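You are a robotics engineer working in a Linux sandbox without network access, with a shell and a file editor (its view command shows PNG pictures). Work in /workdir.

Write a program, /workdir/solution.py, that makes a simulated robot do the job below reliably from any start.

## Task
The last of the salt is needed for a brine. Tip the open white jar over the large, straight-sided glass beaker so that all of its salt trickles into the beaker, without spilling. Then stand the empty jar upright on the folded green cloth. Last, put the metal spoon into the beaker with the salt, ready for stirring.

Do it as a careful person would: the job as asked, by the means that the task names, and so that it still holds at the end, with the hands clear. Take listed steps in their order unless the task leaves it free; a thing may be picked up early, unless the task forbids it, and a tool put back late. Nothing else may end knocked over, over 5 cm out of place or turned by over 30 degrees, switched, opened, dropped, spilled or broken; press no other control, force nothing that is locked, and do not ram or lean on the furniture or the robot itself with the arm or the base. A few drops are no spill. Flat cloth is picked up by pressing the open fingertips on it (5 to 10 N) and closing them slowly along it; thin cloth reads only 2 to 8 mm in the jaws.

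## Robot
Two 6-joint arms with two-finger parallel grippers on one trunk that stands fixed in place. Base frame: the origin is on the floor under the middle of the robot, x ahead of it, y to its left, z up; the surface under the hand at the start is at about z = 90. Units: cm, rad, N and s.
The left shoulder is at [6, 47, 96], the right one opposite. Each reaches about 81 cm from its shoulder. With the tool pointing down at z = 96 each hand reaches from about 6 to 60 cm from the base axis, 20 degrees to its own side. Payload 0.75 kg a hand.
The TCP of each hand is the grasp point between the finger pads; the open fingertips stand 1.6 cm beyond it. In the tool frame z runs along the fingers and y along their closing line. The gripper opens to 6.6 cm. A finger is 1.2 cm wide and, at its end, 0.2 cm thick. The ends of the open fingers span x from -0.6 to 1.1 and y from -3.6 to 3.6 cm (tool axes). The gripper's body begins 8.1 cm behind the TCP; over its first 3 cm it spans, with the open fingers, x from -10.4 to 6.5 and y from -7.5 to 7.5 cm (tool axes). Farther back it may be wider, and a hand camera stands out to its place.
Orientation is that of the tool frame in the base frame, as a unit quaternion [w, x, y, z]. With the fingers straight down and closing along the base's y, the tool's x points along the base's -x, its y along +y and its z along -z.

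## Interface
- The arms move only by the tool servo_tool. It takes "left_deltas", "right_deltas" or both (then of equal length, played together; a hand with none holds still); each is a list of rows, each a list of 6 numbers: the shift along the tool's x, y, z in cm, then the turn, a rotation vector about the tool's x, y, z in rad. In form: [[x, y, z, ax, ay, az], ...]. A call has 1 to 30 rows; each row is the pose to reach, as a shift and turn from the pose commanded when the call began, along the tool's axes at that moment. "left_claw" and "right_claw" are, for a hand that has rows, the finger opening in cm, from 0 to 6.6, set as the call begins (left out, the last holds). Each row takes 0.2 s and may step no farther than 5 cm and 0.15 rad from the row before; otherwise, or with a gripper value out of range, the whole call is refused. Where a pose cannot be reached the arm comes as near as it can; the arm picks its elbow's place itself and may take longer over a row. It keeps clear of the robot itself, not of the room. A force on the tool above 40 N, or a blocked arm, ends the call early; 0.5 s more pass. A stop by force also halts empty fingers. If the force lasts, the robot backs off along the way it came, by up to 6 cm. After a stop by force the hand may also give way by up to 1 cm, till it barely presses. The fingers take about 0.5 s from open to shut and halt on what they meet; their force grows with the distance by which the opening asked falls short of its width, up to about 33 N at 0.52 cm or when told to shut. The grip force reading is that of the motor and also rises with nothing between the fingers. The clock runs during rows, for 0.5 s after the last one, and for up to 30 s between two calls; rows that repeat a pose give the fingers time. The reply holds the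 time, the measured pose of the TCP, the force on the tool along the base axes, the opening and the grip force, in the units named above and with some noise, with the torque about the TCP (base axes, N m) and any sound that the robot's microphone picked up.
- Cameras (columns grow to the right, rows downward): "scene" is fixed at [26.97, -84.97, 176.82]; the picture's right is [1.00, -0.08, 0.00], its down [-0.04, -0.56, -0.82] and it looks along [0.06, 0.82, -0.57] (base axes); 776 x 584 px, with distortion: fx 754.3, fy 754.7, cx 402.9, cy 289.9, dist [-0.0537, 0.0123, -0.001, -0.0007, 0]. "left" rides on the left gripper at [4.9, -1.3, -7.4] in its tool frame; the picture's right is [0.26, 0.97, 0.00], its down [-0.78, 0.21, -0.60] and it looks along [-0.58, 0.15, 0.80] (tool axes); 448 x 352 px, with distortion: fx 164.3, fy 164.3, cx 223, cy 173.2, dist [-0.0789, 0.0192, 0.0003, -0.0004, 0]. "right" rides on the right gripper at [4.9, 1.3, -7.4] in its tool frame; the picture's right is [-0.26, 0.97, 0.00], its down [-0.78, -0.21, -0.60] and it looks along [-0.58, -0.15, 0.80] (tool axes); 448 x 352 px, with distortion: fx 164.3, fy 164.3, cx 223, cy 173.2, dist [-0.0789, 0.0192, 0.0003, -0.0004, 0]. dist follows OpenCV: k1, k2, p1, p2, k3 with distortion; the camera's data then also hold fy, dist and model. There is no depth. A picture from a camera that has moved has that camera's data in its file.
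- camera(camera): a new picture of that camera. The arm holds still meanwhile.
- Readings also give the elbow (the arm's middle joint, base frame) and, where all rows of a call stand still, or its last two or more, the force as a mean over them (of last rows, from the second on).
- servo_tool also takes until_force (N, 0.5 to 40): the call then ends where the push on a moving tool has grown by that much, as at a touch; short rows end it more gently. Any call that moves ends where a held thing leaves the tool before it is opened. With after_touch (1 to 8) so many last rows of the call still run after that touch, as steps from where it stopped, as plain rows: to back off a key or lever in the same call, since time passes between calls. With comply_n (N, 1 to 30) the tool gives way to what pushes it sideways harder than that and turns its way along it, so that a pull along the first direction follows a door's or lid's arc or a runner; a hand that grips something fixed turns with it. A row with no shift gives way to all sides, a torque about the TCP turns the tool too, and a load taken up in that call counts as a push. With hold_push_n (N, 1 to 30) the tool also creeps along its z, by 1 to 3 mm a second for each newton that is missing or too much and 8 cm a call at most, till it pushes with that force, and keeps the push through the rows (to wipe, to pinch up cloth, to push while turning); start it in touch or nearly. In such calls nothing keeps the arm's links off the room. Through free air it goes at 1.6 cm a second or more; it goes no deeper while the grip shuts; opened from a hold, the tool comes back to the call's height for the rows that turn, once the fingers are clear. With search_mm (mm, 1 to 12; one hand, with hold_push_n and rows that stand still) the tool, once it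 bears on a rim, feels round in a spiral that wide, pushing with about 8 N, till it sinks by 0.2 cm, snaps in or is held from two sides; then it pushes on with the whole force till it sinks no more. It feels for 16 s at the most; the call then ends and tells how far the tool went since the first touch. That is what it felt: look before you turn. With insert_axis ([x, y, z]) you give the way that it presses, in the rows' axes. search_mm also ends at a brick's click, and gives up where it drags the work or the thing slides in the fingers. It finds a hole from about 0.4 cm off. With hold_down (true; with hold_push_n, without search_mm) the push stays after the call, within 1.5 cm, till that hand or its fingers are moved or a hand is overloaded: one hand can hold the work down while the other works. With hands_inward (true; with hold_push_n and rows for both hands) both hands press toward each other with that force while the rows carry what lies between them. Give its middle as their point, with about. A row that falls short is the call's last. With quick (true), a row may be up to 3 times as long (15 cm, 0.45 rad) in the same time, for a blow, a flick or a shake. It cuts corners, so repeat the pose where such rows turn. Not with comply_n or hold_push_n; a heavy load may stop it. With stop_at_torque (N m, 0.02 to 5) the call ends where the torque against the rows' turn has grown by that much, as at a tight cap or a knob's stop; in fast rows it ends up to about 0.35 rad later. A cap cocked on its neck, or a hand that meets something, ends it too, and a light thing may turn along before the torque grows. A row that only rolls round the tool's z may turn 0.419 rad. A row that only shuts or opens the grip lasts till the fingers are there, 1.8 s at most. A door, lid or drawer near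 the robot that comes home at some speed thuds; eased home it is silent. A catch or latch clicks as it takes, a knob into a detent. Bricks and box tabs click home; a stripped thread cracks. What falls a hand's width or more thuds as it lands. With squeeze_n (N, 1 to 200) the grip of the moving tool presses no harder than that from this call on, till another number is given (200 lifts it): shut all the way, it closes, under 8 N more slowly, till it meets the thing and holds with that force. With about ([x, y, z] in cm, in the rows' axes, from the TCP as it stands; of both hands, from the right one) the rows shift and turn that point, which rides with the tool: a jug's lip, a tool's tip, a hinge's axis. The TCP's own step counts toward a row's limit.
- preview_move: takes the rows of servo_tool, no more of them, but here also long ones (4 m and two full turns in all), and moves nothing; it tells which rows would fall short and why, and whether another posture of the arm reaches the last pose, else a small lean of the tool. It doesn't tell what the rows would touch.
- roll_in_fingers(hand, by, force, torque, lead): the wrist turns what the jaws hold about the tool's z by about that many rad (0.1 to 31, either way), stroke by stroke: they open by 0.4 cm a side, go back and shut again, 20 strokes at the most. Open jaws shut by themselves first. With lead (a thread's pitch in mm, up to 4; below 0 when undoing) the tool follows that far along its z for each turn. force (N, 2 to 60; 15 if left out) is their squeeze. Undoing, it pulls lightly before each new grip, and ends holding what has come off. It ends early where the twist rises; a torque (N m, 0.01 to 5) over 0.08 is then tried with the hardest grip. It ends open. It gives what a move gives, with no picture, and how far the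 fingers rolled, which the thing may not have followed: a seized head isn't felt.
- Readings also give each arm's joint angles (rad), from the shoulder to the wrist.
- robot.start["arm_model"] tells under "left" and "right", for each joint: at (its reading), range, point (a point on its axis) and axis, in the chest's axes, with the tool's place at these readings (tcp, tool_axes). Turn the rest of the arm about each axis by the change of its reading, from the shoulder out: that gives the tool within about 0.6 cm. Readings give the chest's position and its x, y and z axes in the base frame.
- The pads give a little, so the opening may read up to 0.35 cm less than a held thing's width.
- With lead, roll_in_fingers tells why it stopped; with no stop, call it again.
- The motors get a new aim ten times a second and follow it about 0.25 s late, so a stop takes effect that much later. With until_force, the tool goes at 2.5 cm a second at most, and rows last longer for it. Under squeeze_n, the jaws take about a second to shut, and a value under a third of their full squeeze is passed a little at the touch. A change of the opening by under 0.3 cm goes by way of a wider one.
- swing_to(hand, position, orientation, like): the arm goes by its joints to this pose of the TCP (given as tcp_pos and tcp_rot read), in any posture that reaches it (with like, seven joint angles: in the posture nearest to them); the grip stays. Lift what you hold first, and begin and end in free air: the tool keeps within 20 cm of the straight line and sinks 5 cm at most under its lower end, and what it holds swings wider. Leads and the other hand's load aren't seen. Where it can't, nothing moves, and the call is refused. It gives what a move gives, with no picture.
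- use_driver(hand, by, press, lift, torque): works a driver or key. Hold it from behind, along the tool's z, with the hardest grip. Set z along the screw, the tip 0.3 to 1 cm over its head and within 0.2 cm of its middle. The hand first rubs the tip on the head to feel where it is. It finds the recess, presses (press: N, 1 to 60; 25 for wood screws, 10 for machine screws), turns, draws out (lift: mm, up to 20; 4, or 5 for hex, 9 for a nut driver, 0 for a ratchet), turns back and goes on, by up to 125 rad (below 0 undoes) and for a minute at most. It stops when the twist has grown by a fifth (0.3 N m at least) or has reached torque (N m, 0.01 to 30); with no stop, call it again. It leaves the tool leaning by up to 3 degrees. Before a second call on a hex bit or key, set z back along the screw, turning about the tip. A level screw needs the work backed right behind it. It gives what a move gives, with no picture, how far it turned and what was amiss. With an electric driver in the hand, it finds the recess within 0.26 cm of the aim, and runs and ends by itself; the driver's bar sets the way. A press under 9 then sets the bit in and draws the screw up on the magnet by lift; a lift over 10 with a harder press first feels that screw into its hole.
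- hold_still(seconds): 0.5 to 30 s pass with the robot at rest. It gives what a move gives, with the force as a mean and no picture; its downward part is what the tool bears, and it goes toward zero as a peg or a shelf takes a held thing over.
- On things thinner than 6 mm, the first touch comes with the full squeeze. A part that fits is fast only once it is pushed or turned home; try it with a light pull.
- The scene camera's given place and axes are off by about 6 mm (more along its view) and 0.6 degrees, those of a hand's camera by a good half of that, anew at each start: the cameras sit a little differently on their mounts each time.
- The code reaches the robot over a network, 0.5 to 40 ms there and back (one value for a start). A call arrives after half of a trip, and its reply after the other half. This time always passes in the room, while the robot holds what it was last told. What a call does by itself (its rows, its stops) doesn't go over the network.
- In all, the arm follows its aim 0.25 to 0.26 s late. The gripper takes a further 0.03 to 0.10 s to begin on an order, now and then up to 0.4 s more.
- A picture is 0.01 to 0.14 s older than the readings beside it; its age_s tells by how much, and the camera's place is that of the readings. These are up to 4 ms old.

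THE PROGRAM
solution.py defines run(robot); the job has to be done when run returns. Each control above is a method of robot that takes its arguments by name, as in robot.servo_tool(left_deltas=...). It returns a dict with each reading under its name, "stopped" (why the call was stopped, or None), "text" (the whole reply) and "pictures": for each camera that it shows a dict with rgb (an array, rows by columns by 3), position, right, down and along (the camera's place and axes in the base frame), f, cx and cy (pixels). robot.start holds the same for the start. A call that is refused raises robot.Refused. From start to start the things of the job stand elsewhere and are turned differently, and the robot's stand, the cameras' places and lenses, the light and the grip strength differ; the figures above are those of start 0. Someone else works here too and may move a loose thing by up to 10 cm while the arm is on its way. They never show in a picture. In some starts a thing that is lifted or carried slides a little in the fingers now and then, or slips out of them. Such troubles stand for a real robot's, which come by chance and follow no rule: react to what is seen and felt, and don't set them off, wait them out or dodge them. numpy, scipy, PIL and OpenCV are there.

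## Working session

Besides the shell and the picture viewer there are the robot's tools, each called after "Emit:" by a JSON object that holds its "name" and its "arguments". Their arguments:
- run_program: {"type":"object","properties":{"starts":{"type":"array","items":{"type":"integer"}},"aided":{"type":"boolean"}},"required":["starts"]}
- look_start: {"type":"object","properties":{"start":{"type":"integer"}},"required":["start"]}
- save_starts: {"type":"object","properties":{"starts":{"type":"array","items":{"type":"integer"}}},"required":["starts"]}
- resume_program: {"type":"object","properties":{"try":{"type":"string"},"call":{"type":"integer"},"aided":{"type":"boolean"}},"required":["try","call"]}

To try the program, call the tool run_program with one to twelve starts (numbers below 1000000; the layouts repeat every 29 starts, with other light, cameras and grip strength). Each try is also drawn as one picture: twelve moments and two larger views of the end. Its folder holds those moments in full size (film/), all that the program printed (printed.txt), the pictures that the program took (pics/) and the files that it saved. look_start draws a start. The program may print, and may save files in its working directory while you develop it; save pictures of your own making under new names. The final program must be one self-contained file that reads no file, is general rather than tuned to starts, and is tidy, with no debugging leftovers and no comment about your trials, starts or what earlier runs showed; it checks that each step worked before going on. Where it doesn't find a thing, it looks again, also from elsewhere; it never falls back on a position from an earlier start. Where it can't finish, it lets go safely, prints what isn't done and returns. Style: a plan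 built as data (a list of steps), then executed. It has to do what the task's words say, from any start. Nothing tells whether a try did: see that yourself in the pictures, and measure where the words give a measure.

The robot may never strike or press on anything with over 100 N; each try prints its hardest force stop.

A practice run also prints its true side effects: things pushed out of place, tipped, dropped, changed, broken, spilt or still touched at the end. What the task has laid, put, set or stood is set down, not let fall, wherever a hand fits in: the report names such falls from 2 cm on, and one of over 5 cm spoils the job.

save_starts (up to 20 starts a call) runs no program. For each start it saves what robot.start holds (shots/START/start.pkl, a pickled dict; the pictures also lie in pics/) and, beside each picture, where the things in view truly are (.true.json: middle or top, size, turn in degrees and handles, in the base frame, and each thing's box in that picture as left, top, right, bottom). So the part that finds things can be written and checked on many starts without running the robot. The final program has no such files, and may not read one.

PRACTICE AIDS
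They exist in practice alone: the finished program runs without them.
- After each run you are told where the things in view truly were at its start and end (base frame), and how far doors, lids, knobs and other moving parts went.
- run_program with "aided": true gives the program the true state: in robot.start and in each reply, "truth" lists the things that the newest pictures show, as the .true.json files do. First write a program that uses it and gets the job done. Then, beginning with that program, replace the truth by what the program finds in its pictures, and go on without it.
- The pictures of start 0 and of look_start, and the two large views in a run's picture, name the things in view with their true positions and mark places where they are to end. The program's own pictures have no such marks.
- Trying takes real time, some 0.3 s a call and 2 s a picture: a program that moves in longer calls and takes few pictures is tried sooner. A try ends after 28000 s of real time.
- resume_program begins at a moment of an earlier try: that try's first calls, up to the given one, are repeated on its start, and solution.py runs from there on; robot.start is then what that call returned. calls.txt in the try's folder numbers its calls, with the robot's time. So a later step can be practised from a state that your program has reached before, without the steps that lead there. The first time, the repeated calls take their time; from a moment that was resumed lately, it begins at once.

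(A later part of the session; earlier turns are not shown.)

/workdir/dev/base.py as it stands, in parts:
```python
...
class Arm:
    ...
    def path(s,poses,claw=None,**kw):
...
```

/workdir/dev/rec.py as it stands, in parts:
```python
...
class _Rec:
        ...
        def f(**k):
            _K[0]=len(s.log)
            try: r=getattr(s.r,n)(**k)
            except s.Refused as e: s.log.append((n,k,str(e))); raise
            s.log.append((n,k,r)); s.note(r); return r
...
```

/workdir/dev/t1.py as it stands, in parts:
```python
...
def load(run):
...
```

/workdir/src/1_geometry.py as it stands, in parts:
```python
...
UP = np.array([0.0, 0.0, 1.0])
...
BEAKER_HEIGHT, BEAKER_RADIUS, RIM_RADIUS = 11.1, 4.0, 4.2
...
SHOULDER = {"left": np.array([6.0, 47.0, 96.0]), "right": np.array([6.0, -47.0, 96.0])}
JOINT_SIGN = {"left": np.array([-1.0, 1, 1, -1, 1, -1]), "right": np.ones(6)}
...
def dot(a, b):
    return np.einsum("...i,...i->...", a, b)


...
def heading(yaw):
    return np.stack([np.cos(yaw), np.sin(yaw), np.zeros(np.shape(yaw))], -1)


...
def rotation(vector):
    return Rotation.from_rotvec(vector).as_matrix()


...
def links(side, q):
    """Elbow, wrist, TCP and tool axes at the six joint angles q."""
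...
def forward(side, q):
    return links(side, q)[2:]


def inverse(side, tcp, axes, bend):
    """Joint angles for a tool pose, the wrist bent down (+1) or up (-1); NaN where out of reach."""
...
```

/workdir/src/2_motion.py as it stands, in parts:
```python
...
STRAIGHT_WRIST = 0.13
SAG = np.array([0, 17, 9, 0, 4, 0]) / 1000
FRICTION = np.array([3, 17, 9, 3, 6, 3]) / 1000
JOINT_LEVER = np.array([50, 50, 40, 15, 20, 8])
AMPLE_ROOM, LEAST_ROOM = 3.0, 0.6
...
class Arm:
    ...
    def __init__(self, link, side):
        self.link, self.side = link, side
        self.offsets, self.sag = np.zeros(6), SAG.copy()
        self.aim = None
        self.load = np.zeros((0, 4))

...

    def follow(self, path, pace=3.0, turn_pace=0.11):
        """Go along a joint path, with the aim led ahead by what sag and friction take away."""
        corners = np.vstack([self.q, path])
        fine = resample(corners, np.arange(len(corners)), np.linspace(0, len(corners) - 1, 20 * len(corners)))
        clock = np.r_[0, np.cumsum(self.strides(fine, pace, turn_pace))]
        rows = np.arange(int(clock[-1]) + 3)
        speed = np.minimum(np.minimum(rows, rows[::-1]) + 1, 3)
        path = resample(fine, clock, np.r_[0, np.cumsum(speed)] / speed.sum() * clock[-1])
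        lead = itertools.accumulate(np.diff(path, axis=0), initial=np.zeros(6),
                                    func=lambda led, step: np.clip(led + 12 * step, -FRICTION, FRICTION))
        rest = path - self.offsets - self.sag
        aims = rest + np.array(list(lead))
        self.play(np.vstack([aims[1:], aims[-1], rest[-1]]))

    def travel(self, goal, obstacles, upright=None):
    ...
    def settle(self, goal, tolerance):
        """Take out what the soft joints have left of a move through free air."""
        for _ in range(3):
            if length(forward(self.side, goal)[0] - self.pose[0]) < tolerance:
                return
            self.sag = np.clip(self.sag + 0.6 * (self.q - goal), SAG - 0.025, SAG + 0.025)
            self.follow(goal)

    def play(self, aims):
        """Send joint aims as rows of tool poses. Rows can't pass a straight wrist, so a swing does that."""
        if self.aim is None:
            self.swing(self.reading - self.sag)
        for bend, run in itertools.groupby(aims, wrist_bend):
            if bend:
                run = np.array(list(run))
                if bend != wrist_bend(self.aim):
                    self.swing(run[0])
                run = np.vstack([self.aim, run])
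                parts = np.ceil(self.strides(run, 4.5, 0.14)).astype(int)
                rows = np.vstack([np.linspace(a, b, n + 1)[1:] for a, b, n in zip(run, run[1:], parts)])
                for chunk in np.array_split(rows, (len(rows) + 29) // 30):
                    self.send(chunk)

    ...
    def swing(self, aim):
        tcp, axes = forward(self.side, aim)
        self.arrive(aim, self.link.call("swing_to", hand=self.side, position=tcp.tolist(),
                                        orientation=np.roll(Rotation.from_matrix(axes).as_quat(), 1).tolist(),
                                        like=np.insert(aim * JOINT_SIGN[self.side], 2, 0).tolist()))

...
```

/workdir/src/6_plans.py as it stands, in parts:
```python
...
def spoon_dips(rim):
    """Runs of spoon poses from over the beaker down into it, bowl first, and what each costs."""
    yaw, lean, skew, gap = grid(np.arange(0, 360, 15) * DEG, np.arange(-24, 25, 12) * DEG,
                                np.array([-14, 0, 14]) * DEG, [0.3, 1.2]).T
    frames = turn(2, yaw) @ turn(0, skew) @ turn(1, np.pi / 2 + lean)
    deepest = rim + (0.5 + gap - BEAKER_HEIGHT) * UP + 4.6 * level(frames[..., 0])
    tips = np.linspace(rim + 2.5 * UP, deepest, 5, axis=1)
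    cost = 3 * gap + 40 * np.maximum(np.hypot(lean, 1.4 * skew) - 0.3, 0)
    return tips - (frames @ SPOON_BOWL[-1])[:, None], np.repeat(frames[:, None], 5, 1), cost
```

```bash
cd /workdir; cat dev/rec.py; cat dev/off.py; cat dev/sh.py; ls dev runs; cat tab.py
```

```text
# ---- recorder (development only)
import pickle,time,traceback
np.set_printoptions(suppress=True,precision=2,linewidth=220)
_N={'jar':'salt jar','beaker':'large beaker','spoon':'sample spoon','balance':'analytical balance'}; _T={}; _F=[None]; _K=[0]
def pr(*a): print(*a,file=_F[0],flush=True)
def _wrap(cls,name,before=None,after=None):
    f=getattr(cls,name)
    def g(self,*a,**k):
        if before: before(self,*a,**k)
        t=time.process_time(); r=f(self,*a,**k)
        if after: after(self,r,time.process_time()-t,*a,**k)
        return r
    g.__name__=name; setattr(cls,name,g)
def _look(b,r,t,*a,**k):
    o=f' look #{_K[0]} {"".join(v.camera[0] for v in b.views)} {t:.1f}s'
    for th in b.things[1:]:
        if th.origin is None: continue
        T=_T.get(_N[th.name]); mid=th.origin+th.frame[:,2]*{'jar':-4.15,'beaker':-5.5,'spoon':.7}[th.name]
        o+=f' | {th.name[0].upper()}{th.mark or ""} {(mid-T["centre"] if T else mid).round(1)} '+' '.join(f'{s.view.camera[0]}{s.quality:.2f}' for s in th.seen)
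        if th.holder: o+=f' held {th.in_tool[0]} {th.in_tool[1][:,2 if th.name=="jar" else 0]} w{th.holder.width}'
    T=_T.get('folded cleaning cloth'); pr(o,'| C',None if b.cloth is None else (b.cloth-(T['centre'] if T else 0))[:2].round(1))
_wrap(Bench,'look',None,_look)
_wrap(Arm,'follow',None,lambda a,r,t,p,*x,**k:pr('  ',a.side[0],a.link.reply['time_s'],a.pose[0].round(1),'err',a.pose[0]-forward(a.side,np.reshape(p,(-1,6))[-1])[0],'q',a.q))
_wrap(Arm,'set_jaws',None,lambda a,r,t,w:pr('   jaws',w,a.width,a.link.reply[a.side+'_finger_force']))
_wrap(Trouble,'__init__',lambda s,*a:pr('!!',*a))
for _n,_f in list(vars(Job).items()):
    if callable(_f) and _n not in('__init__','jar_before_hand','inspect','look_until','other','dips','carry_out'): _wrap(Job,_n,lambda s,*a,_n=_n,**k:pr('>',_n,*[getattr(x,'name',getattr(x,'side','')) for x in a]))
PLAN=[Step(p.goal,[getattr(Job,a.__name__) for a in p.actions],getattr(Job,p.check.__name__),p.tries) for p in PLAN]
def _log(name,fmt):
    f=globals()[name]
    def g(*a): r=f(*a); pr('  ',name,fmt(a),None if r is None else round(float(r),2)); return r
    globals()[name]=g
_log('speckle',lambda a:a[0].camera); _log('leaning_spoon',lambda a:_T.get('sample spoon'))
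_wrap(Job,'plan_pour',None,lambda j,r,t:pr('   style',np.array(r[0]),round(r[1],2),f'{t:.1f}s'))
_wrap(Job,'plan_spoon_grip',None,lambda j,r,t:pr('   grip',r[0].side,r[1][0]+r[1][1]@FINGERTIP,r[1][1][:,2],r[1][1][:,0],f'{t:.1f}s'))
_wrap(Thing,'newly_proven_by',None,lambda th,r,t,f:f and pr('     rival',th.name,f[0].origin.round(1),r,round(weight(f),2),' '.join(f'{x.view.camera[0]}{x.quality:.2f}/{x.share:.1f}' for x in f)))
class _Rec:
    def __init__(s,robot): s.r=robot; s.start=robot.start; s.Refused=robot.Refused; s.log=[('start',{},robot.start)]; s.note(robot.start)
    def note(s,r): _T.update({t['name']:t for t in r.get('truth') or []})
    def __getattr__(s,n):
        def f(**k):
            _K[0]=len(s.log)
            try: r=getattr(s.r,n)(**k)
            except s.Refused as e: s.log.append((n,k,str(e))); raise
            s.log.append((n,k,r)); s.note(r); return r
        return f
_run=run
def run(robot):
    _F[0]=open('out.txt','w'); R=_Rec(robot)
    try: _run(R)
    finally: pr('cpu',time.process_time()); pickle.dump(R.log,open('log.pkl','wb'))
import sys,pickle,glob,time; sys.path.insert(0,'dev')
from viz import tile,zoom
exec(''.join(open(f).read() for f in sorted(glob.glob('src/*.py'))))
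np.set_printoptions(suppress=True,precision=2,linewidth=200)
def overlay(v,outs,S=2,pad=None,cols=((0,255,0),(255,0,255),(0,200,255),(255,255,0)),mask=False):
    im=v.rgb.copy()
    if mask: im[v.sight<200,2]=160
    im=cv2.resize(im,None,fx=S,fy=S,interpolation=cv2.INTER_CUBIC); A=[]
    for k,o in enumerate(outs):
        U,_,_,sh=v.trace(o); A.append(U[sh])
        for u in U[sh]: cv2.circle(im,(int((u[0]+.5)*S),int((u[1]+.5)*S)),1,cols[k%4],-1)
    if pad and len(np.vstack(A)):
        U=np.vstack(A); l,t=np.maximum((U.min(0)-pad)*S,0).astype(int); r,b=((U.max(0)+pad)*S).astype(int); im=im[t:b,l:r]
    return im
import sys,pickle; sys.path.insert(0,'dev'); from viz import *
log=pickle.load(open(sys.argv[1]+'/log.pkl','rb')); S=float(sys.argv[2]); ims=[]
for k in eval(sys.argv[4]):
    n,a,r=log[k]
    if n!='camera': continue
    p=r['pictures'][a['camera']]; im=p['rgb']
    if a['camera']=='scene':
        prev=[x[2] for x in log[:k] if isinstance(x[2],dict) and 'left_tcp_pos' in x[2]][-1]; side=sys.argv[5] if len(sys.argv)>5 else 'left'
        u=proj(p,np.array(prev[side+'_tcp_pos'])-[0,0,4]); l,t=int(np.clip(u[0]-112,0,776-224)),int(np.clip(u[1]-88,0,584-176)); im=cv2.resize(im[t:t+176,l:l+224],None,fx=2,fy=2,interpolation=cv2.INTER_CUBIC)
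    im=cv2.resize(im,None,fx=S,fy=S,interpolation=cv2.INTER_CUBIC); cv2.putText(im,f'{k} {a["camera"]}',(4,im.shape[0]-6),0,.5,(255,255,0)); ims.append(im)
tile(ims,int(sys.argv[3]),'pics/v.png')
dev:
base.py
e1.py
e2.py
e3.py
e4.py
e5.py
err.pkl
fingerfit.py
k.py
kin.py
off.py
rec.py
sh.py
t.py
t1.py
t2.py
t3.py
t4.py
t5.py
t6.py
t7.py
tmp_run.py
vis0.py
viz.py

runs:
003_start0
004_start10
004_start2
004_start21
005_start2
005_start5
006_start19
007_start0
007_start11
007_start6
007_start9
008_start19
009_start0
009_start2
import json,pickle,numpy as np
for s in range(40):
    t=json.load(open(f'shots/{s}/pics/000_scene.true.json'))['things']
    d=pickle.load(open(f'shots/{s}/start.pkl','rb'))
    T={x['name']:x for x in t}
    o=f'{s:2d} '
    for n,k in [('salt jar','J'),('large beaker','B'),('folded cleaning cloth','C'),('sample spoon','S'),('lid','L'),('analytical balance','Bal'),('plastic beaker','P')]:
        if n in T:
            x=T[n]; o+=f"{k}{x['centre']} "+(f"{x['size']} " if k in 'JBCS' else '')+(f"y{x['yaw']} " if k in('C','S','Bal') else '')
    print(o)
    print('     ',d['left_tcp_pos'],d['right_tcp_pos'],d['pictures']['scene']['position'],d['pictures']['scene']['along'],d['pictures']['scene']['f'],d['pictures']['left']['f'],[n for n in T if n not in ('salt jar','large beaker','folded cleaning cloth','sample spoon','lid','analytical balance','plastic beaker','analytical balance door','analytical balance tare key')])
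```

```bash
cd /workdir; cut -c1-260 runs/009_start2/out.txt; ls runs/009_start2; python3 - <<'E'
import json
t=json.load(open('shots/2/pics/000_scene.true.json'))
for x in t['things']: print(x)
E
```

```text
> knows_bench
> survey
> watch left    
   l 3.6 [ 31.9  28.8 112.6] err [ 0.04 -0.11  0.15] q [-0.74 -0.32  1.72  0.21  1.45 -0.65]
> watch left    
   l 6.7 [ 26.1  14.5 116.9] err [ 0.03 -0.11 -0.08] q [-1.18 -0.24  1.58  0.33  1.28 -0.58]
> watch left    
   l 10.4 [ 47.4  16.1 117. ] err [ 0.1  -0.01 -0.21] q [-0.39  0.45  0.73 -0.69  1.67  1.09]
     rival balance [ 47.7 -36.   91.4] True 0.86 s0.83/0.8 l0.83/0.5 l0.53/0.9
     rival balance [ 43.8 -36.5  93. ] False 0.36 s0.34/0.8 l0.75/0.4 l0.45/1.0
     rival balance [ 44.8 -30.4  90.1] False 0.24 s0.06/0.8 l0.68/0.5 l0.43/1.0
     rival balance [ 59.5 -36.5  91.7] False 0.03 s0.38/0.8 l0.23/0.6 l0.31/0.7
     rival jar [44.7 19.5 97.9] True 1.74 s1.02/1.0 l0.89/0.7 l0.92/1.0
     rival jar [23.1 10.5 98.3] False -0.1 s0.12/1.0
     rival jar [21.  47.4 97.4] False -0.03 s0.15/1.0 l0.37/1.0
     rival jar [23.4 16.4 98. ] False -0.15 s0.15/1.0 l0.13/0.5
     rival beaker [ 55.8  -4.9 100.8] True 0.54 s0.65/0.6 l0.35/1.0 l0.56/1.0
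     rival beaker [ 55.9  -4.8 100.7] True 0.52 s0.65/0.6 l0.34/1.0 l0.56/1.0
     rival beaker [ 41.8  13.8 101.7] False 0.13 s0.55/0.9 l0.23/0.4 l0.15/0.7 l0.25/0.3
     rival beaker [23.5 18.6 99.8] False 0.02 s0.25/1.0 l0.44/0.5
 look #7 srllll 3.3s | J20 [-0.4 -0.5  0. ] s1.02 l0.89 l0.92 | B22 [-0.4 -0.5  0. ] s0.65 l0.56 | C [-0.5 -0.9]
> watch left   
   l 17.4 [ 38.5  22.8 106.3] err [ 0.02 -0.11  0.18] q [-0.64 -0.22  1.93 -0.01  0.82  0.01]
> watch right    
   r 23.9 [ 47.7 -11.8 113.2] err [ 0.16  0.08 -0.02] q [ 0.7   0.44  0.77  0.    1.49 -0.  ]
 look #12 lr 0.3s | J20 [-0.5 -0.5  0. ] l1.05 r0.98 | B22 [-0.5 -0.4  0. ] l0.47 r0.68 | C [-0.7 -1.2]
> watch_beaker right 
> watch right   
   r 26.9 [ 34.5 -15.  112.7] err [ 0.06  0.15 -0.  ] q [ 1.04 -0.21  1.8  -0.57  0.89  0.81]
> find beaker 
 look #16 slr 0.5s | J20 [-0.6 -0.5  0. ] s1.02 l1.04 r0.91 | B22 [-0.5 -0.4  0. ] s0.64 l0.52 r0.59 | C [-0.8 -1.7]
> knows_bench
> salt_is_in_beaker
> take_jar
   l 32.5 [ 38.7  25.4 101.2] err [ 0.03 -0.08  0.53] q [-0.29 -0.15  2.57  0.84 -0.87 -0.51]
     rival beaker [ 54.7  -4.5 101.1] False 0.13 l0.49/0.7
     rival beaker [ 53.8  -2.7 101. ] False 0.1 l0.44/0.7
     rival beaker [ 52.4   0.1 100.7] False 0.08 l0.41/0.7
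     rival beaker [ 55.4  -5.9 101.4] False 0.13 l0.49/0.7
 look #20 l 0.2s | J20 [-0.5 -0.5  0. ] l1.06 | B22 [-0.4 -0.4  0. ]  | C [-0.8 -1.7]
   l 35.4 [41.5 21.9 98.5] err [ 0.06 -0.03  0.16] q [-0.39  0.05  2.46  0.68 -0.88 -0.38]
   l 37.0 [41.4 21.9 98.2] err [-0.07 -0.05 -0.14] q [-0.39  0.05  2.46  0.67 -0.88 -0.38]
   l 38.5 [41.6 21.9 98.4] err [ 0.1  -0.03  0.13] q [-0.39  0.05  2.46  0.67 -0.89 -0.38]
   l 40.0 [41.5 22.  98.4] err [0.07 0.01 0.07] q [-0.39  0.05  2.46  0.67 -0.88 -0.38]
 look #25 l 0.1s | J20 [-0.6 -0.5  0. ] l0.91 | B22 [-0.5 -0.4  0. ]  | C [-0.8 -1.7]
   l 42.0 [43.3 19.6 98.3] err [-0.01 -0.03 -0.02] q [-0.45  0.12  2.37  0.62 -0.84 -0.37]
     rival jar [43.8 18.9 98.3] True 0.39 l0.96/0.6
 look #27 l 0.2s | J20 [-0.5 -0.5  0. ] l0.96 | B22 [-0.4 -0.4  0. ]  | C [-0.8 -1.7]
> grip left jar  
   jaws 0 6.11 32.9
   l 45.8 [ 43.3  19.6 101.6] err [-0.03  0.01 -0.21] q [-0.45  0.02  2.34  0.71 -0.74 -0.5 ]
 look #32 slr 0.6s | J [-0.5 -0.5  0.1] l1.05 held [-0.2   0.01  0.84] [-0.99 -0.   -0.15] w6.11 | B22 [-0.5 -0.4  0. ] s0.65 r0.59 | C [-0.7 -1.6]
> pour
> plan_pour
   style [-1.    0.52  0.  ] -1.08 0.0s
   l 53.0 [ 50.8  -4.5 110.7] err [ 0.14  0.04 -0.66] q [-0.75  0.53  1.09 -0.89  0.45  0.64]
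     rival beaker [ 55.1  -5.4 101.2] True 0.35 s0.61/0.5 r0.64/0.6
     rival beaker [ 62.7  -8.7 100.2] False -0.06 s0.11/0.4 l0.37/0.4 r0.24/0.8
     rival beaker [ 45.2 -17.1 101.5] False -0.04 s0.04/0.6 r0.32/0.9
     rival beaker [ 51.1 -18.6 100.9] False -0.07 s0.13/0.3 r0.26/1.0
 look #38 slr 0.8s | J [-0.6 -0.5  0. ] l1.02 held [-0.18  0.    0.79] [-0.99 -0.01 -0.16] w6.12 | B22 [-0.4 -0.4  0. ] s0.61 r0.64 | C [-0.7 -2.7]
   l 55.3 [ 50.7  -4.6 111.6] err [-0.05 -0.02  0.2 ] q [-0.75  0.53  1.06 -0.85  0.48  0.59]
   l 58.6 [ 52.6  -5.3 107.3] err [ 0.09  0.06 -0.53] q [-0.72  0.78  0.62 -0.59  0.89 -0.57]
     rival beaker [ 55.1  -5.4 101.1] False 0.43 s0.61/0.4 l0.77/0.3 r0.75/0.3
     rival beaker [ 49.4 -18.5 100.7] False -0.04 s0.25/0.4 r0.28/1.0
     rival beaker [ 43.2 -12.5 101. ] False 0.03 s0.46/0.7 r0.12/0.8
     rival beaker [ 55.3   3.6 101.6] False -0.05 r0.19/0.5
 look #43 slr 0.8s | J [-0.6 -0.5  0.1] l1.05 held [-0.18 -0.02  0.7 ] [-0.98 -0.01 -0.18] w6.12 | B22 [-0.4 -0.4  0. ]  | C [-0.7 -2.7]
   l 65.7 [ 55.1  -4.8 104.7] err [ 0.27 -0.02 -1.42] q [-0.67  0.76  0.87 -1.02  0.63 -1.1 ]
     rival beaker [ 55.2  -5.8 101. ] True 0.39 l0.76/0.3 r0.67/0.7
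     rival beaker [ 56.3   3.8 101.2] False 0.05 l0.41/0.4 r0.32/0.4
     rival beaker [ 50.9 -18.7 100.8] False -0.02 s0.33/0.3 r0.27/1.0
     rival beaker [ 57.6  -3.4 101.5] True 0.28 s0.26/0.3 l0.39/0.4 r0.69/0.7
 look #47 slr 0.9s | J [-0.6 -0.5  0.1] l1.01 held [-0.17 -0.03  0.75] [-0.99 -0.01 -0.17] w6.11 | B22 [-0.5 -0.1  0. ] l0.74 r0.69 | C [-0.5 -2.3]
   l 68.2 [ 54.8  -5.1 105.2] err [ 0.04 -0.22 -0.89] q [-0.68  0.75  0.87 -1.    0.62 -1.12]
   l 69.7 [ 54.8  -4.9 105.8] err [ 0.01  0.   -0.35] q [-0.68  0.74  0.88 -1.    0.61 -1.11]
   l 78.2 [ 55.1  -3.8 106. ] err [-0.39 -0.12  1.11] q [-0.69  0.71  1.23 -2.35  0.62 -0.59]
   l 89.1 [ 50.7  -4.6 111.6] err [-0.06  0.01  0.16] q [-0.76  0.53  1.07 -0.86  0.47  0.6 ]
> salt_is_in_beaker
 look #57 slr 0.5s | J [-0.5 -0.4  0.1] l1.07 held [-0.17  0.    0.79] [-0.99 -0.   -0.17] w6.05 | B22 [-0.5 -0.1  0. ] s0.56 r0.60 | C [-0.6 -2.7]
   speckle scene 9.16
   speckle scene 9.16
> jar_is_on_cloth
> take_jar
 look #60 slr 0.5s | J [-0.5 -0.4 -0. ] l1.07 held [-0.16  0.01  0.79] [-0.99 -0.   -0.17] w6.05 | B22 [-0.5 -0.1  0. ] s0.56 r0.60 | C [-0.6 -2.7]
> stand_jar
> set_jar_down  
   l 97.2 [ 46.8  35.6 104.3] err [-0.14  0.08  1.07] q [-0.58 -0.12  2.39 -1.04 -0.83  0.7 ]
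     rival beaker [ 55.2  -5.4 100.6] True 0.44 s0.62/0.6 r0.55/0.9
     rival beaker [ 48.6  -0.9 100.9] False -0.14 s0.21/0.6 r0.17/0.9
     rival beaker [ 45.5 -16.8 101.2] False -0.05 s0.02/0.6 r0.31/0.9
     rival beaker [ 48.8 -17.9 101. ] False -0.08 s0.10/0.5 r0.26/1.0
 look #66 slr 0.7s | J [-0.5 -0.3  0.1] l1.04 held [-0.18 -0.03  0.74] [-0.98 -0.01 -0.18] w6.05 | B22 [-0.5 -0.2  0. ] s0.62 r0.55 | C [-0.6 -2.5]
   l 99.8 [ 46.8  35.6 102.4] err [-0.14  0.02  0.97] q [-0.58 -0.07  2.41 -0.99 -0.86  0.62]
   l 101.3 [ 47.   35.6 102. ] err [0.04 0.04 0.52] q [-0.57 -0.06  2.41 -1.   -0.85  0.63]
   l 102.8 [ 46.9  35.4 101.6] err [-0.08 -0.15  0.19] q [-0.58 -0.05  2.41 -0.99 -0.86  0.63]
   l 104.3 [ 47.   35.4 101.5] err [ 0.04 -0.1   0.08] q [-0.58 -0.05  2.41 -0.99 -0.85  0.63]
   l 106.5 [ 47.   35.5 100.4] err [ 0.   -0.05  0.52] q [-0.58 -0.01  2.43 -0.95 -0.9   0.56]
   jaws 6.6 6.63 0.1
> lose_hold jar
> back_off
   l 110.1 [ 44.   35.1 101.1] err [ 0.02 -0.07  0.26] q [-0.66 -0.1   2.5  -1.03 -0.93  0.61]
   l 112.0 [ 39.6  34.6 104.1] err [0.01 0.1  0.38] q [-0.81 -0.29  2.55 -1.25 -0.98  0.8 ]
> jar_is_on_cloth
> find jar
     rival jar [ 47.8  35.5 100.1] True 1.51 s0.96/1.0 l1.09/0.8 r0.52/1.0
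     rival beaker [ 55.2  -5.4 100.6] True 0.45 s0.62/0.6 r0.55/0.9
     rival beaker [ 45.6 -16.8 101.2] False -0.06 s0.02/0.6 r0.30/0.9
     rival beaker [ 48.9 -18.1 100.9] False -0.08 s0.11/0.4 r0.26/1.0
     rival beaker [ 50.9 -18.7 102. ] False -0.04 r0.26/1.0
 look #77 slr 0.7s | J24 [-0.6 -0.4 -0.1] s0.96 l1.09 | B22 [-0.5 -0.2  0. ] s0.61 r0.55 | C [-0.5 -1.9]
> jar_is_empty
> watch left   
   l 119.4 [ 48.5  35.4 109.4] err [0.14 0.12 0.09] q [-0.27  0.35  0.97  0.    1.86 -0.  ]
 look #81 l 0.2s | J24 [-0.4 -0.5 -0.1] l1.26 | B22 [-0.5 -0.2  0. ]  | C [-0.5 -1.9]
   speckle left 1.02
> spoon_is_in_beaker
> take_spoon
> find spoon
     rival beaker [ 55.3  -5.4 100.7] True 0.46 s0.62/0.6 r0.56/0.9
     rival beaker [ 45.8 -17.1 101.2] False -0.06 s0.03/0.6 r0.30/0.9
     rival beaker [ 48.9 -18.  101. ] False -0.08 s0.10/0.4 r0.26/1.0
     rival beaker [ 52.4 -18.9 101.5] False -0.05 r0.25/1.0
     rival spoon [44.3 46.1 90.6] False 0.1 s0.27/0.7 l0.49/0.6
     rival spoon [55.9 41.1 89.3] False 0.18 l0.67/0.5
     rival spoon [ 27.3 -26.3  89.8] False 0.22 s0.52/1.0
     rival spoon [ 27.9 -26.8  89.8] False 0.29 s0.68/0.7
 look #84 slr 7.0s | J24 [-0.4 -0.5 -0.1] s0.96 l1.26 | B22 [-0.4 -0.1  0. ] s0.61 r0.56 | C [-0.4 -1.3]
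> watch right    
   r 129.1 [ 33.2 -18.9 112.8] err [-0.03  0.06  0.23] q [ 0.8  -0.11  1.51 -0.    1.39  0.  ]
     rival spoon [ 36.5 -11.7  88.9] True 0.37 r0.67/1.0
     rival spoon [ 36.6 -13.   89.8] False 0.29 s0.56/0.5 r0.45/1.0
     rival spoon [27.3  3.9 89.7] False 0.2 s0.55/1.0 r0.26/1.0
     rival spoon [44.5 46.1 90.7] False 0.09 s0.25/0.7 l0.49/0.6
 look #88 slr 7.3s | J24 [-0.4 -0.5 -0.1] s0.96 l1.26 | B22 [-0.4 -0.1  0. ] s0.63 r0.57 | S26 [-0.5 -0.3  0. ] r0.67 | C [-0.5 -0.9]
> plan_spoon_grip
cpu 26.949977939
calls.txt
film
film.png
log.pkl
out.txt
pics
printed.txt
solution.py
{'name': 'salt jar', 'centre': [44.4, 19.4, 94.1], 'size': [8.0, 8.0, 8.3], 'yaw': 123.0, 'tilt': 0, 'foot_top_z': [90.0, 98.3], 'box': [382, 220, 419, 268]}
{'name': 'large beaker', 'centre': [55.7, -4.9, 95.6], 'size': [8.7, 8.7, 11.1], 'yaw': 100.0, 'tilt': 0, 'foot_top_z': [90.0, 101.1], 'box': [480, 272, 526, 336]}
{'name': 'folded cleaning cloth', 'centre': [48.4, 38.3, 91.0], 'size': [16.1, 16.8, 2.0], 'yaw': -160.0, 'tilt': 0, 'foot_top_z': [89.9, 92.1], 'box': [338, 159, 430, 227]}
{'name': 'sample spoon', 'centre': [36.8, -11.9, 90.7], 'size': [14.0, 2.9, 1.4], 'yaw': 132.0, 'tilt': 0, 'foot_top_z': [90.0, 91.4], 'handles': [[38.1, -13.3, 90.7]], 'box': [399, 363, 465, 394]}
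{'name': 'analytical balance door', 'centre': [43.2, -35.2, 111.8], 'handles': [[41.1, -42.5, 118.5]], 'moves': 'turns', 'axis': [0.0, 0.0, -1.0], 'pivot': [43.1, -25.4, 0.0], 'now': 0.0, 'shut_open': [0.0, 100.0], 'box': [497, 329, 585, 496]}
{'name': 'analytical balance tare key', 'centre': [34.0, -40.0, 95.6], 'handles': [[33.9, -40.0, 95.8]], 'moves': 'slides', 'axis': [0.3, 0.0, -0.96], 'now': -0.0, 'shut_open': [0.0, 0.2], 'box': [483, 494, 496, 508]}
{'name': 'analytical balance', 'centre': [48.8, -35.0, 109.2], 'size': [36.5, 20.4, 38.5], 'yaw': 0.0, 'tilt': 0, 'foot_top_z': [90.0, 128.5], 'box': [432, 265, 720, 541]}
{'name': 'analytical balance weighing pan', 'centre': [52.0, -35.0, 97.0], 'moves': 'slides', 'axis': [0.0, 0.0, -1.0], 'now': -0.0, 'shut_open': [0.0, 0.1], 'box': [540, 409, 590, 447]}
{'name': 'plastic beaker', 'centre': [44.0, -73.0, 95.6], 'size': [7.9, 7.9, 11.1], 'yaw': 100.0, 'tilt': 0, 'foot_top_z': [90.0, 101.1]}
```

```bash
cd /workdir; cat > dev/sag.py <<'E'
import sys; sys.path.insert(0,'dev'); exec(open('dev/off.py').read())
def chain(run):
    log=pickle.load(open(run+'/log.pkl','rb')); out={'left':[],'right':[]}; aim={'left':None,'right':None}
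    for n,a,r in log:
        if not isinstance(r,dict): continue
        for s in out:
            rd=lambda: np.delete(r[s+'_joint angles'],2)*JOINT_SIGN[s]
            if n=='swing_to' and a['hand']==s:
                aim[s]=np.delete(a['like'],2)*JOINT_SIGN[s]; out[s].append((aim[s][None],rd(),r[s+'_width'],r['time_s']))
            if n=='servo_tool' and s+'_deltas' in a and aim[s] is not None:
                rows=np.array(a[s+'_deltas']); o,f=forward(s,aim[s])
                q=inverse(s,o+rows[:,:3]@f.T,f@rotation(rows[:,3:]),np.sign(aim[s][4])); aim[s]=q[-1]
                out[s].append((q,rd(),r[s+'_width'],r['time_s']))
    return out
def moments(s,q):
    e,w,t,ax=links(s,q); h=heading(q[...,0]); r=lambda p:dot(p-SHOULDER[s],h)
    return r(e),r(w),r(t)
if __name__=='__main__':
    for run in sys.argv[1:]:
        C=chain(run)
        for s in C:
            prev=None
            for q,rd,w,t in C[s]:
                if prev is not None and len(q)>2:
                    print(run[-9:],s[0],t,w,'r',np.array(moments(s,rd)).round(0),'moved',((rd-prev)[[1,2,4]]*1000).round(0),'q-lead',((rd-q[-2])[[0,1,2,3,4]]*1000).round(0),'lead',((q[-2]-q[-1])[[1,2,4]]*1000).round(0))
                prev=rd
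E
python3 dev/sag.py runs/009_start2 runs/009_start0
```

```text
09_start2 l 3.6 6.62 r [-4. 26. 31.] moved [  18.  139. -447.] q-lead [ 3.  0. -4. -6.  8.] lead [17.  9. -6.]
09_start2 l 6.7 6.62 r [-1. 28. 38.] moved [  83. -141. -176.] q-lead [1. 2. 2. 0. 5.] lead [17.  9. -6.]
09_start2 l 10.4 6.62 r [18. 46. 50.] moved [ 681. -848.  393.] q-lead [-4.  2. 20.  9. -4.] lead [17. -9.  6.]
09_start2 l 17.4 6.62 r [-1. 29. 41.] moved [-660. 1192. -868.] q-lead [ 3. 32. -1. -9.  4.] lead [-17.   9.  -6.]
09_start2 l 29.0 6.62 r [-1. 27. 44.] moved [ -21.  199. -543.] q-lead [  30.   25.   54.   93. -141.] lead [  4. -58. 156.]
09_start2 l 32.5 6.62 r [ 2. 22. 37.] moved [ 107.  254. -658.] q-lead [-5. -9. -5.  4. 10.] lead [17.  9. -6.]
09_start2 l 35.4 6.62 r [ 8. 25. 42.] moved [ 197. -106.  -16.] q-lead [ 4. -2. 14.  8. 11.] lead [17. -9. -6.]
09_start2 l 37.0 6.62 r [ 8. 25. 42.] moved [3. 5. 2.] q-lead [ 1. -0. -1.  4. 14.] lead [17.  9. -6.]
09_start2 l 38.5 6.62 r [ 8. 25. 42.] moved [ 0. -5. -6.] q-lead [-3. 29. 13.  0. 10.] lead [-12.  -9.  -6.]
09_start2 l 40.0 6.62 r [ 8. 25. 42.] moved [-1.  3.  2.] q-lead [ 2. 29. -4. -1. -1.] lead [-12.   9.   6.]
09_start2 l 42.0 6.62 r [10. 28. 45.] moved [ 66. -94.  42.] q-lead [ 2.  2. 14.  6. -4.] lead [17. -9.  6.]
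09_start2 l 43.7 6.11 r [10. 28. 45.] moved [0. 0. 0.] q-lead [-1. 19.  5.  3.  2.] lead [0. 0. 0.]
09_start2 l 45.8 6.11 r [ 7. 28. 45.] moved [-100.  -31.  108.] q-lead [-0. 37. 16.  1.  1.] lead [-17.  -9.   6.]
09_start2 l 48.7 6.11 r [10. 37. 57.] moved [ 126. -452.  538.] q-lead [ -26.   29.  -76. -129.  111.] lead [ -26.   98. -116.]
09_start2 l 53.0 6.12 r [21. 50. 68.] moved [ 309. -501.  311.] q-lead [ 4.  6. 18.  8. -1.] lead [17. -9.  6.]
09_start2 l 55.3 6.12 r [21. 50. 68.] moved [  0. -30.  28.] q-lead [ 3. 27. 16.  1.  0.] lead [-9. -9.  6.]
09_start2 l 58.6 6.12 r [26. 55. 70.] moved [ 252. -441.  405.] q-lead [-4.  8. 20.  8. -2.] lead [17. -9.  6.]
09_start2 l 65.7 6.11 r [25. 55. 71.] moved [ -23.  248. -257.] q-lead [-1. 56.  1.  7.  6.] lead [-17.   9.  -6.]
09_start2 l 68.2 6.11 r [25. 55. 71.] moved [ -9.   0. -12.] q-lead [ 3. 64. -3. -3.  8.] lead [-17.   9.  -6.]
09_start2 l 69.7 6.11 r [25. 55. 71.] moved [-14.  12.  -4.] q-lead [-3. 59.  5.  4. -9.] lead [-17.   9.   6.]
09_start2 l 74.1 6.07 r [24. 53. 70.] moved [ -47.  234. -124.] q-lead [  1.  54.  16. -54.  -1.] lead [  0. -10.   0.]
09_start2 l 78.2 6.05 r [24. 52. 70.] moved [ 18. 110. 130.] q-lead [ 1.  7. -0. 10. -4.] lead [17.  9.  6.]
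09_start2 l 85.4 6.05 r [26. 55. 70.] moved [  92. -611.  244.] q-lead [ -1.  19. -33.  48.  44.] lead [-12.  46. -41.]
09_start2 l 89.1 6.05 r [20. 50. 68.] moved [-272.  457. -393.] q-lead [ 4. 55.  0.  4.  7.] lead [-17.   9.  -6.]
09_start2 l 92.7 6.05 r [12. 41. 60.] moved [-342.  501. -317.] q-lead [  7.  23.  67.  -3. -75.] lead [ 24. -66.  80.]
09_start2 l 97.2 6.05 r [ 3. 26. 41.] moved [-218.  576. -691.] q-lead [-1. 32. -1. -4. 10.] lead [-17.   9.  -6.]
09_start2 l 99.8 6.05 r [ 4. 26. 41.] moved [ 48.  23. -28.] q-lead [-2. -0.  1. -7.  8.] lead [17.  9. -6.]
09_start2 l 101.3 6.05 r [ 4. 26. 41.] moved [13. -5.  4.] q-lead [ 0. -2. 15. -4.  8.] lead [17. -9. -2.]
09_start2 l 102.8 6.05 r [ 5. 26. 41.] moved [ 8.  5. -9.] q-lead [ 1. -1. -1. -6.  6.] lead [17.  9. -6.]
09_start2 l 104.3 6.05 r [ 5. 26. 42.] moved [ 2. -3.  9.] q-lead [-3. -0. 15.  1. -0.] lead [17. -9.  6.]
09_start2 l 106.5 6.05 r [ 6. 26. 42.] moved [ 39.  19. -42.] q-lead [  1. -10.  -2.  -1.   7.] lead [17.  9. -6.]
09_start2 l 108.0 6.63 r [ 6. 26. 42.] moved [0. 0. 1.] q-lead [-0.  7.  7.  2.  2.] lead [0. 0. 0.]
09_start2 l 110.1 6.63 r [ 3. 24. 38.] moved [-84.  70. -38.] q-lead [ 3. 28. -3. -1. 13.] lead [-17.   9.  -6.]
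09_start2 l 112.0 6.63 r [-3. 20. 33.] moved [-191.   55.  -49.] q-lead [ 5. 24. -4. -4. 10.] lead [-17.   9.  -6.]
09_start2 l 114.6 6.63 r [ 3. 30. 49.] moved [ 179. -450.  819.] q-lead [ 25.  31. -66.  55. 149.] lead [ -35.   85. -155.]
09_start2 l 119.4 6.63 r [16. 45. 45.] moved [ 384. -945. 1700.] q-lead [-2.  4.  8. -4. -1.] lead [17. -9.  6.]
09_start2 r 23.9 6.57 r [18. 46. 55.] moved [ 770. -815. -430.] q-lead [ 2.  7.  7. -3. 12.] lead [17. -9. -6.]
09_start2 r 26.9 6.57 r [-0. 30. 43.] moved [-639. 1026. -618.] q-lead [-3. 37. -1.  3.  4.] lead [-17.   9.  -6.]
09_start2 r 129.1 6.57 r [ 3. 32. 40.] moved [ 105. -300.  507.] q-lead [ 6. -1. 13. -5. -1.] lead [17. -9.  6.]
09_start0 l 3.6 6.57 r [-4. 26. 31.] moved [  16.  143. -449.] q-lead [ 5. -2.  2. -6.  8.] lead [17.  9. -6.]
09_start0 l 6.7 6.57 r [-1. 28. 38.] moved [  80. -142. -174.] q-lead [ 1. -3.  7. -2.  7.] lead [17.  9. -6.]
09_start0 l 10.5 6.57 r [18. 46. 50.] moved [ 683. -851.  389.] q-lead [-4. -1. 22.  9. -6.] lead [17. -9.  6.]
09_start0 l 17.0 6.57 r [-5. 24. 36.] moved [-796. 1413. -925.] q-lead [ 8. 26. -3. -1.  8.] lead [-17.   9.  -6.]
09_start0 l 35.6 6.57 r [ 1. 21. 25.] moved [183. 442. 539.] q-lead [ 4. -5. -7. -8. -1.] lead [17.  9. -6.]
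09_start0 l 38.3 6.57 r [ 5. 22. 30.] moved [136. -19. -99.] q-lead [ -6.  -7.  15. -12.  -2.] lead [17. -9. -6.]
09_start0 l 39.8 6.57 r [ 5. 22. 30.] moved [ 7.  1. 12.] q-lead [ -4.  -4.  -4.  -6. -10.] lead [17.  9.  6.]
09_start0 l 41.9 6.57 r [ 7. 24. 34.] moved [ 47. -57. -65.] q-lead [ -3.   1.  12. -10.   3.] lead [17. -9. -6.]
09_start0 l 43.8 6.14 r [ 7. 24. 34.] moved [ 0.  0. -3.] q-lead [ 2. 18.  3. -2. -6.] lead [0. 0. 0.]
09_start0 l 45.9 6.14 r [ 3. 24. 34.] moved [-115.  -35.  -60.] q-lead [-1. 35. 17.  1.  1.] lead [-17.  -9.  -6.]
09_start0 l 51.2 6.14 r [11. 40. 57.] moved [ 274. -859. -633.] q-lead [ -5.   5.  19. -11.  10.] lead [17. -9. -6.]
09_start0 l 53.2 6.14 r [11. 40. 57.] moved [  0.  12. -26.] q-lead [ -2.  49.  -3. -21.   5.] lead [-17.   9.  -6.]
09_start0 l 54.8 6.14 r [11. 40. 57.] moved [ -5. -10.   7.] q-lead [-3. 51.  8.  2. -5.] lead [-17.  -9.   6.]
09_start0 l 58.3 6.14 r [15. 45. 58.] moved [ 141. -211.  275.] q-lead [  3.   8.  20. -14.  -1.] lead [17. -9.  6.]
09_start0 l 65.6 6.14 r [16. 44. 60.] moved [  33.  136. -115.] q-lead [-0. 46.  1.  2.  5.] lead [-17.   9.  -6.]
09_start0 l 70.7 6.1 r [16. 42. 59.] moved [  2. 150.  54.] q-lead [ 1.  6. 11. 36.  1.] lead [ -2.  -8. -10.]
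09_start0 l 74.6 6.08 r [17. 42. 59.] moved [ 63.  89. 222.] q-lead [ -3.   2.   1. -13.  -7.] lead [17.  9.  6.]
09_start0 l 81.8 6.08 r [16. 45. 59.] moved [ -65. -375. -171.] q-lead [  3.  41.   6. -44.  11.] lead [  7.  11. -11.]
09_start0 l 85.3 6.08 r [11. 40. 57.] moved [-183.  221. -271.] q-lead [ -1.  41.   1. -13.   1.] lead [-17.   9.  -6.]
09_start0 l 91.4 6.08 r [ 0. 29. 42.] moved [-356. -165.  665.] q-lead [ 1. 25. 58. 30. 16.] lead [  4. -55. -20.]
09_start0 l 95.6 6.08 r [-3. 20. 19.] moved [-106. 1087.  398.] q-lead [ -1.  12.  -3. -13.  -6.] lead [-17.   9.   6.]
09_start0 l 98.3 6.08 r [-1. 20. 19.] moved [ 68.  28. -24.] q-lead [-1. -5. -2. -4.  2.] lead [17.  9. -6.]
09_start0 l 99.9 6.08 r [-1. 20. 19.] moved [14. -5.  9.] q-lead [ 1. -1. 12. -7. -5.] lead [17. -9.  6.]
09_start0 l 102.0 6.08 r [ 1. 20. 19.] moved [47. 22. -9.] q-lead [ -5. -12.  -5.  -3.   8.] lead [17.  9. -6.]
09_start0 l 103.3 6.62 r [ 1. 20. 19.] moved [ 0.  0. -4.] q-lead [-2.  5.  4. -5. -2.] lead [0. 0. 0.]
09_start0 l 105.4 6.62 r [ 0. 20. 17.] moved [-25. -14. 103.] q-lead [-1. 22. 14. -5. -5.] lead [-17.  -9.   6.]
09_start0 l 107.4 6.62 r [-2. 21. 14.] moved [-68. -82. 184.] q-lead [ 6. 19. 12. -3. -7.] lead [-17.  -9.   6.]
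09_start0 l 114.6 6.62 r [ 1. 31. 29.] moved [  93. -860.    3.] q-lead [-3. 34. -9.  2.  8.] lead [-17.   9.  -6.]
09_start0 r 22.0 6.58 r [-3. 20. 28.] moved [  38. -433.  -61.] q-lead [ 77.  33. -45.  16.  -4.] lead [-36.  56.  17.]
09_start0 r 25.7 6.58 r [16. 44. 55.] moved [ 653. -260. -502.] q-lead [-1.  8.  5. -1. 16.] lead [17. -9. -6.]
09_start0 r 28.4 6.58 r [ 4. 34. 48.] moved [-433.  759. -606.] q-lead [-3. 32. -5.  3. 11.] lead [-17.   9.  -6.]
09_start0 r 123.2 6.58 r [ 2. 32. 39.] moved [ -42. -122.  649.] q-lead [ 3. 29. 20.  0. -7.] lead [-17.  -9.   6.]
```

```bash
cd /workdir; cat > dev/sag2.py <<'E'
import sys; __name__='x'; exec(open('dev/sag.py').read())
D=[]
for run in sys.argv[1:]:
    C=chain(run)
    for s in C:
        prev=None
        for q,rd,w,t in C[s]:
            if prev is not None and len(q)>3 and np.abs(q[-2]-q[-3]).max()<1e-4 and np.abs(q[-2]-q[-1]).max()>1e-3:
                D.append((*moments(s,rd),5.4<w<6.4,*(rd-prev),*(rd-q[-2]),*(q[-2]-q[-1])))
            prev=rd
D=np.array(D); e,w,t,L=D[:,:4].T; mv,er,ld=D[:,4:10],D[:,10:16]*1000,D[:,16:]*1000
for j in range(6):
    d=np.sign(ld[:,j]); ok=(np.abs(mv[:,j])>0.008)&(np.abs(ld[:,j])>0.85*[3,12,9,3,6,3][j])
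    for name,F in [('1',[]),('w',[w]),('t',[t]),('w+t',[(w+t)/2]),('w+t,L',[(w+t)/2,L*t]),('t-e',[t-e]),('t-w',[t-w]),('all',[e,w,t,L*t])]:
        if j in (0,3,5) and name!='1': continue
        X=np.stack([np.ones(len(D))]+F,1); X=np.c_[X,X*d[:,None]][ok]; c=np.linalg.lstsq(X,er[ok,j],rcond=None)[0]
        print(j,name,ok.sum(),c,'rms',np.std(X@c-er[ok,j]).round(1))
E
python3 dev/sag2.py runs/009_start2 runs/009_start0 runs/008_start19
```

```text
0 1 52 [-0.  -2.8] rms 1.8
1 1 67 [ 18.02 -17.08] rms 8.8
1 w 67 [-5.55  0.72 -6.99 -0.33] rms 3.6
1 t 67 [-5.38  0.52 -7.77 -0.21] rms 4.1
1 w+t 67 [-6.87  0.64 -7.13 -0.27] rms 3.4
1 w+t,L 67 [-5.66  0.59  0.03 -8.48 -0.21 -0.03] rms 3.3
1 t-e 67 [-7.44  0.67 -7.16 -0.24] rms 6.8
1 t-w 67 [ 11.61   0.52 -12.86  -0.33] rms 7.8
1 all 67 [ -5.35   0.02   0.41   0.22   0.02 -11.81  -0.22  -0.07  -0.03  -0.02] rms 3.2
2 1 70 [ 6.98 -8.04] rms 3.5
2 w 70 [ 3.65  0.1  -9.07  0.04] rms 3.3
2 t 70 [ 3.15  0.08 -9.14  0.03] rms 3.3
2 w+t 70 [ 3.16  0.1  -9.1   0.03] rms 3.3
2 w+t,L 70 [ 4.31  0.05  0.03 -9.96  0.06 -0.02] rms 3.2
2 t-e 70 [  1.28   0.15 -10.46   0.06] rms 3.3
2 t-w 70 [ 5.41  0.12 -8.87  0.06] rms 3.4
2 all 70 [  3.41  -0.05   0.05   0.02   0.05 -13.04  -0.2    0.05   0.11  -0.02] rms 3.1
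3 1 66 [-0.51 -4.28] rms 6.1
4 1 74 [ 1.72 -5.02] rms 3.6
4 w 74 [ 0.1   0.05 -5.39  0.01] rms 3.6
4 t 74 [-1.1   0.06 -5.64  0.01] rms 3.5
4 w+t 74 [-0.74  0.06 -5.63  0.01] rms 3.5
4 w+t,L 74 [-1.43  0.09 -0.02 -4.45 -0.04  0.03] rms 3.4
4 t-e 74 [-3.15  0.13 -6.56  0.05] rms 3.4
4 t-w 74 [ 0.02  0.15 -5.31  0.04] rms 3.5
4 all 74 [-5.36 -0.23 -0.03  0.25 -0.04 -7.69 -0.27  0.11  0.02  0.03] rms 3.2
5 1 62 [ 1.87 -3.57] rms 4.9
```

```bash
cd /workdir; python3 - <<'E'
import re
def sub(f,a,b,n=1):
    s=open(f).read(); assert s.count(a)>=1,(f,a); open(f,'w').write(s.replace(a,b) if n==0 else s.replace(a,b,n))
f='src/2_motion.py'
sub(f,'''SAG = np.array([0, 17, 9, 0, 4, 0]) / 1000
FRICTION = np.array([3, 17, 9, 3, 6, 3]) / 1000
''','''# How far each joint sags and how far friction holds it back: a fixed part, and a part for each cm of reach.
SAG = np.array([[0, -7, 7, 0, 2, 0], [0, 0.64, 0, 0, 0, 0]]) / 1000
FRICTION = np.array([[3, 7, 8, 4, 5, 3], [0, 0.27, 0, 0, 0, 0]]) / 1000
''')
sub(f,"self.offsets, self.sag = np.zeros(6), SAG.copy()","self.offsets, self.trim = np.zeros(6), np.zeros(6)")
sub(f,'''    def follow(self, path, pace=3.0, turn_pace=0.11):''','''    def softness(self, q):
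        _, wrist, tcp, _ = links(self.side, q)
        reach = dot((wrist + tcp) / 2 - SHOULDER[self.side], heading(q[..., 0]))[..., None]
        return self.trim + SAG[0] + reach * SAG[1], FRICTION[0] + reach * FRICTION[1]

    def follow(self, path, pace=3.0, turn_pace=0.11):''')
sub(f,'''        lead = itertools.accumulate(np.diff(path, axis=0), initial=np.zeros(6),
                                    func=lambda led, step: np.clip(led + 12 * step, -FRICTION, FRICTION))
        rest = path - self.offsets - self.sag
        aims = rest + np.array(list(lead))
''','''        lead = itertools.accumulate(np.diff(path, axis=0), initial=np.zeros(6),
                                    func=lambda led, step: np.clip(led + 900 * step, -1, 1))
        sag, friction = self.softness(path)
        rest = path - self.offsets - sag
        aims = rest + friction * list(lead)
''')
sub(f,"self.sag = np.clip(self.sag + 0.6 * (self.q - goal), SAG - 0.025, SAG + 0.025)","self.trim = np.clip(self.trim + 0.6 * (self.q - goal), -0.015, 0.015)")
sub(f,"self.swing(self.reading - self.sag)","self.swing(self.reading - self.softness(self.q)[0])")
sub('src/6_plans.py',"(0.5 + gap - BEAKER_HEIGHT) * UP","(0.5 + gap - BEAKER_HEIGHT)[:, None] * UP")
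E
cat > dev/ed.py <<'E'
def sub(f,a,b,n=1):
    f=f if '/' in f else __import__('glob').glob(f'src/{f}_*.py')[0]
    s=open(f).read(); assert s.count(a)>=1,(f,a); assert n==0 or s.count(a)==1,('many',a); open(f,'w').write(s.replace(a,b))
def between(f,a,z,b):
    f=f if '/' in f else __import__('glob').glob(f'src/{f}_*.py')[0]
    s=open(f).read(); assert s.count(a)==1,(f,a); i=s.index(a); j=s.index(z,i) if z else len(s); open(f,'w').write(s[:i]+b+s[j:])
E
python3 - <<'E'
import json,pickle,numpy as np
for s in range(29):
    T={}
    for c in ('scene','left','right'):
        T.update({x['name']:x for x in json.load(open(f'shots/{s}/pics/000_{c}.true.json'))['things']})
    o=f'{s:2d} '
    for n,k in [('salt jar','J'),('large beaker','B'),('folded cleaning cloth','C'),('sample spoon','S'),('lid','L'),('analytical balance','Bal')]:
        if n in T: x=T[n]; o+=f"{k}{x['centre'][:2]}"+(f"y{x['yaw']:.0f} " if k=='S' else ' ')
    print(o)
E
```

```text
 0 J[38.0, 25.0] B[52.4, 7.1] C[34.5, 45.9] S[32.1, -2.5]y4 L[53.0, 21.9] Bal[43.8, -40.0] 
 1 J[36.0, 23.4] B[56.6, 4.4] C[53.1, 43.3] S[46.6, -11.9]y119 L[58.0, 23.0] Bal[48.8, -40.0] 
 2 J[44.4, 19.4] B[55.7, -4.9] C[48.4, 38.3] S[36.8, -11.9]y132 Bal[48.8, -35.0] 
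 3 J[47.5, 11.7] B[63.1, -9.1] C[54.9, 34.5] S[46.1, -7.7]y-127 Bal[53.8, -40.0] 
 4 J[41.3, 18.2] B[35.7, 3.7] C[49.9, 46.7] S[37.8, -6.7]y15 Bal[48.8, -35.0] 
 5 J[44.5, 8.3] B[59.4, -11.7] C[70.0, 32.7] S[40.1, -9.5]y53 Bal[48.8, -40.0] 
 6 J[32.6, -4.0] B[50.4, -10.4] C[39.4, 30.0] S[37.3, -17.9]y106 Bal[43.8, -40.0] 
 7 J[41.5, 1.0] B[49.4, -12.9] C[43.3, 31.5] S[34.7, -16.8]y137 Bal[43.8, -40.0] 
 8 J[34.4, 23.1] B[49.7, 0.4] C[51.9, 37.5] S[39.7, -3.5]y-94 Bal[43.8, -35.0] 
 9 J[30.6, 38.6] B[50.6, 5.7] C[49.1, 41.6] S[31.9, 8.7]y-59 L[47.9, 25.0] Bal[43.8, -25.0] 
10 J[39.2, 9.7] B[56.6, 1.0] C[52.8, 38.8] S[36.6, -5.1]y-110 Bal[43.8, -35.0] 
11 J[36.4, -7.3] B[54.9, -15.4] C[46.4, 22.1] S[40.0, -26.4]y0 Bal[48.8, -40.0] 
12 J[41.4, 7.1] B[61.2, -6.2] C[59.0, 32.3] S[51.5, -5.5]y85 Bal[43.8, -40.0] 
13 J[33.7, 5.2] B[33.8, -6.5] C[42.5, 29.9] S[47.4, -14.4]y115 Bal[43.8, -40.0] 
14 J[32.7, 17.7] B[59.1, -3.6] C[43.9, 41.6] S[32.8, -1.7]y-165 Bal[43.8, -35.0] 
15 J[31.5, 9.9] B[55.7, 5.8] C[52.2, 43.0] S[38.7, -11.9]y-68 L[53.0, 17.1] Bal[43.8, -40.0] 
16 J[38.6, 19.3] B[59.1, -6.4] C[44.4, 38.3] S[43.3, -2.4]y147 Bal[48.8, -40.0] 
17 J[46.9, 18.7] B[52.1, 3.4] C[41.7, 49.1] S[42.6, -11.2]y90 Bal[53.8, -35.0] 
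18 J[30.6, 9.7] B[46.6, 5.8] C[33.2, 33.4] S[43.6, -14.1]y33 L[53.0, 20.3] Bal[43.8, -40.0] 
19 J[46.3, 10.3] B[39.4, -1.9] C[56.7, 36.5] S[45.0, -15.1]y147 Bal[53.8, -40.0] 
20 J[46.4, 1.0] B[54.9, -12.2] C[49.1, 18.6] S[35.2, -11.2]y89 Bal[48.8, -40.0] 
21 J[38.0, 19.3] B[55.0, 14.4] C[55.4, 43.3] S[45.1, -3.5]y172 L[58.0, 26.9] Bal[48.8, -40.0] 
22 J[36.3, 8.1] B[49.3, -6.7] C[54.8, 42.9] S[37.6, -9.6]y-56 Bal[48.8, -40.0] 
23 J[41.3, 7.1] B[50.9, -10.8] C[39.5, 37.7] S[34.9, -11.5]y97 Bal[43.8, -35.0] 
24 J[38.0, 21.1] B[54.6, 1.8] C[46.7, 41.9] S[35.3, -9.9]y83 Bal[48.8, -40.0] 
25 J[41.5, 4.1] B[50.1, -10.4] C[43.7, 23.8] S[35.0, -18.2]y0 Bal[43.8, -35.0] 
26 J[36.6, 25.9] B[48.9, 1.0] C[30.9, 44.8] S[35.8, 5.3]y-101 L[53.0, 18.1] Bal[43.8, -25.0] 
27 J[34.9, 4.0] B[46.2, -6.4] C[32.9, 33.3] S[34.9, -13.0]y76 Bal[43.8, -40.0] 
28 J[35.9, 5.1] B[46.1, -7.8] C[45.0, 25.4] S[30.6, -9.2]y62 Bal[43.8, -35.0] 
```

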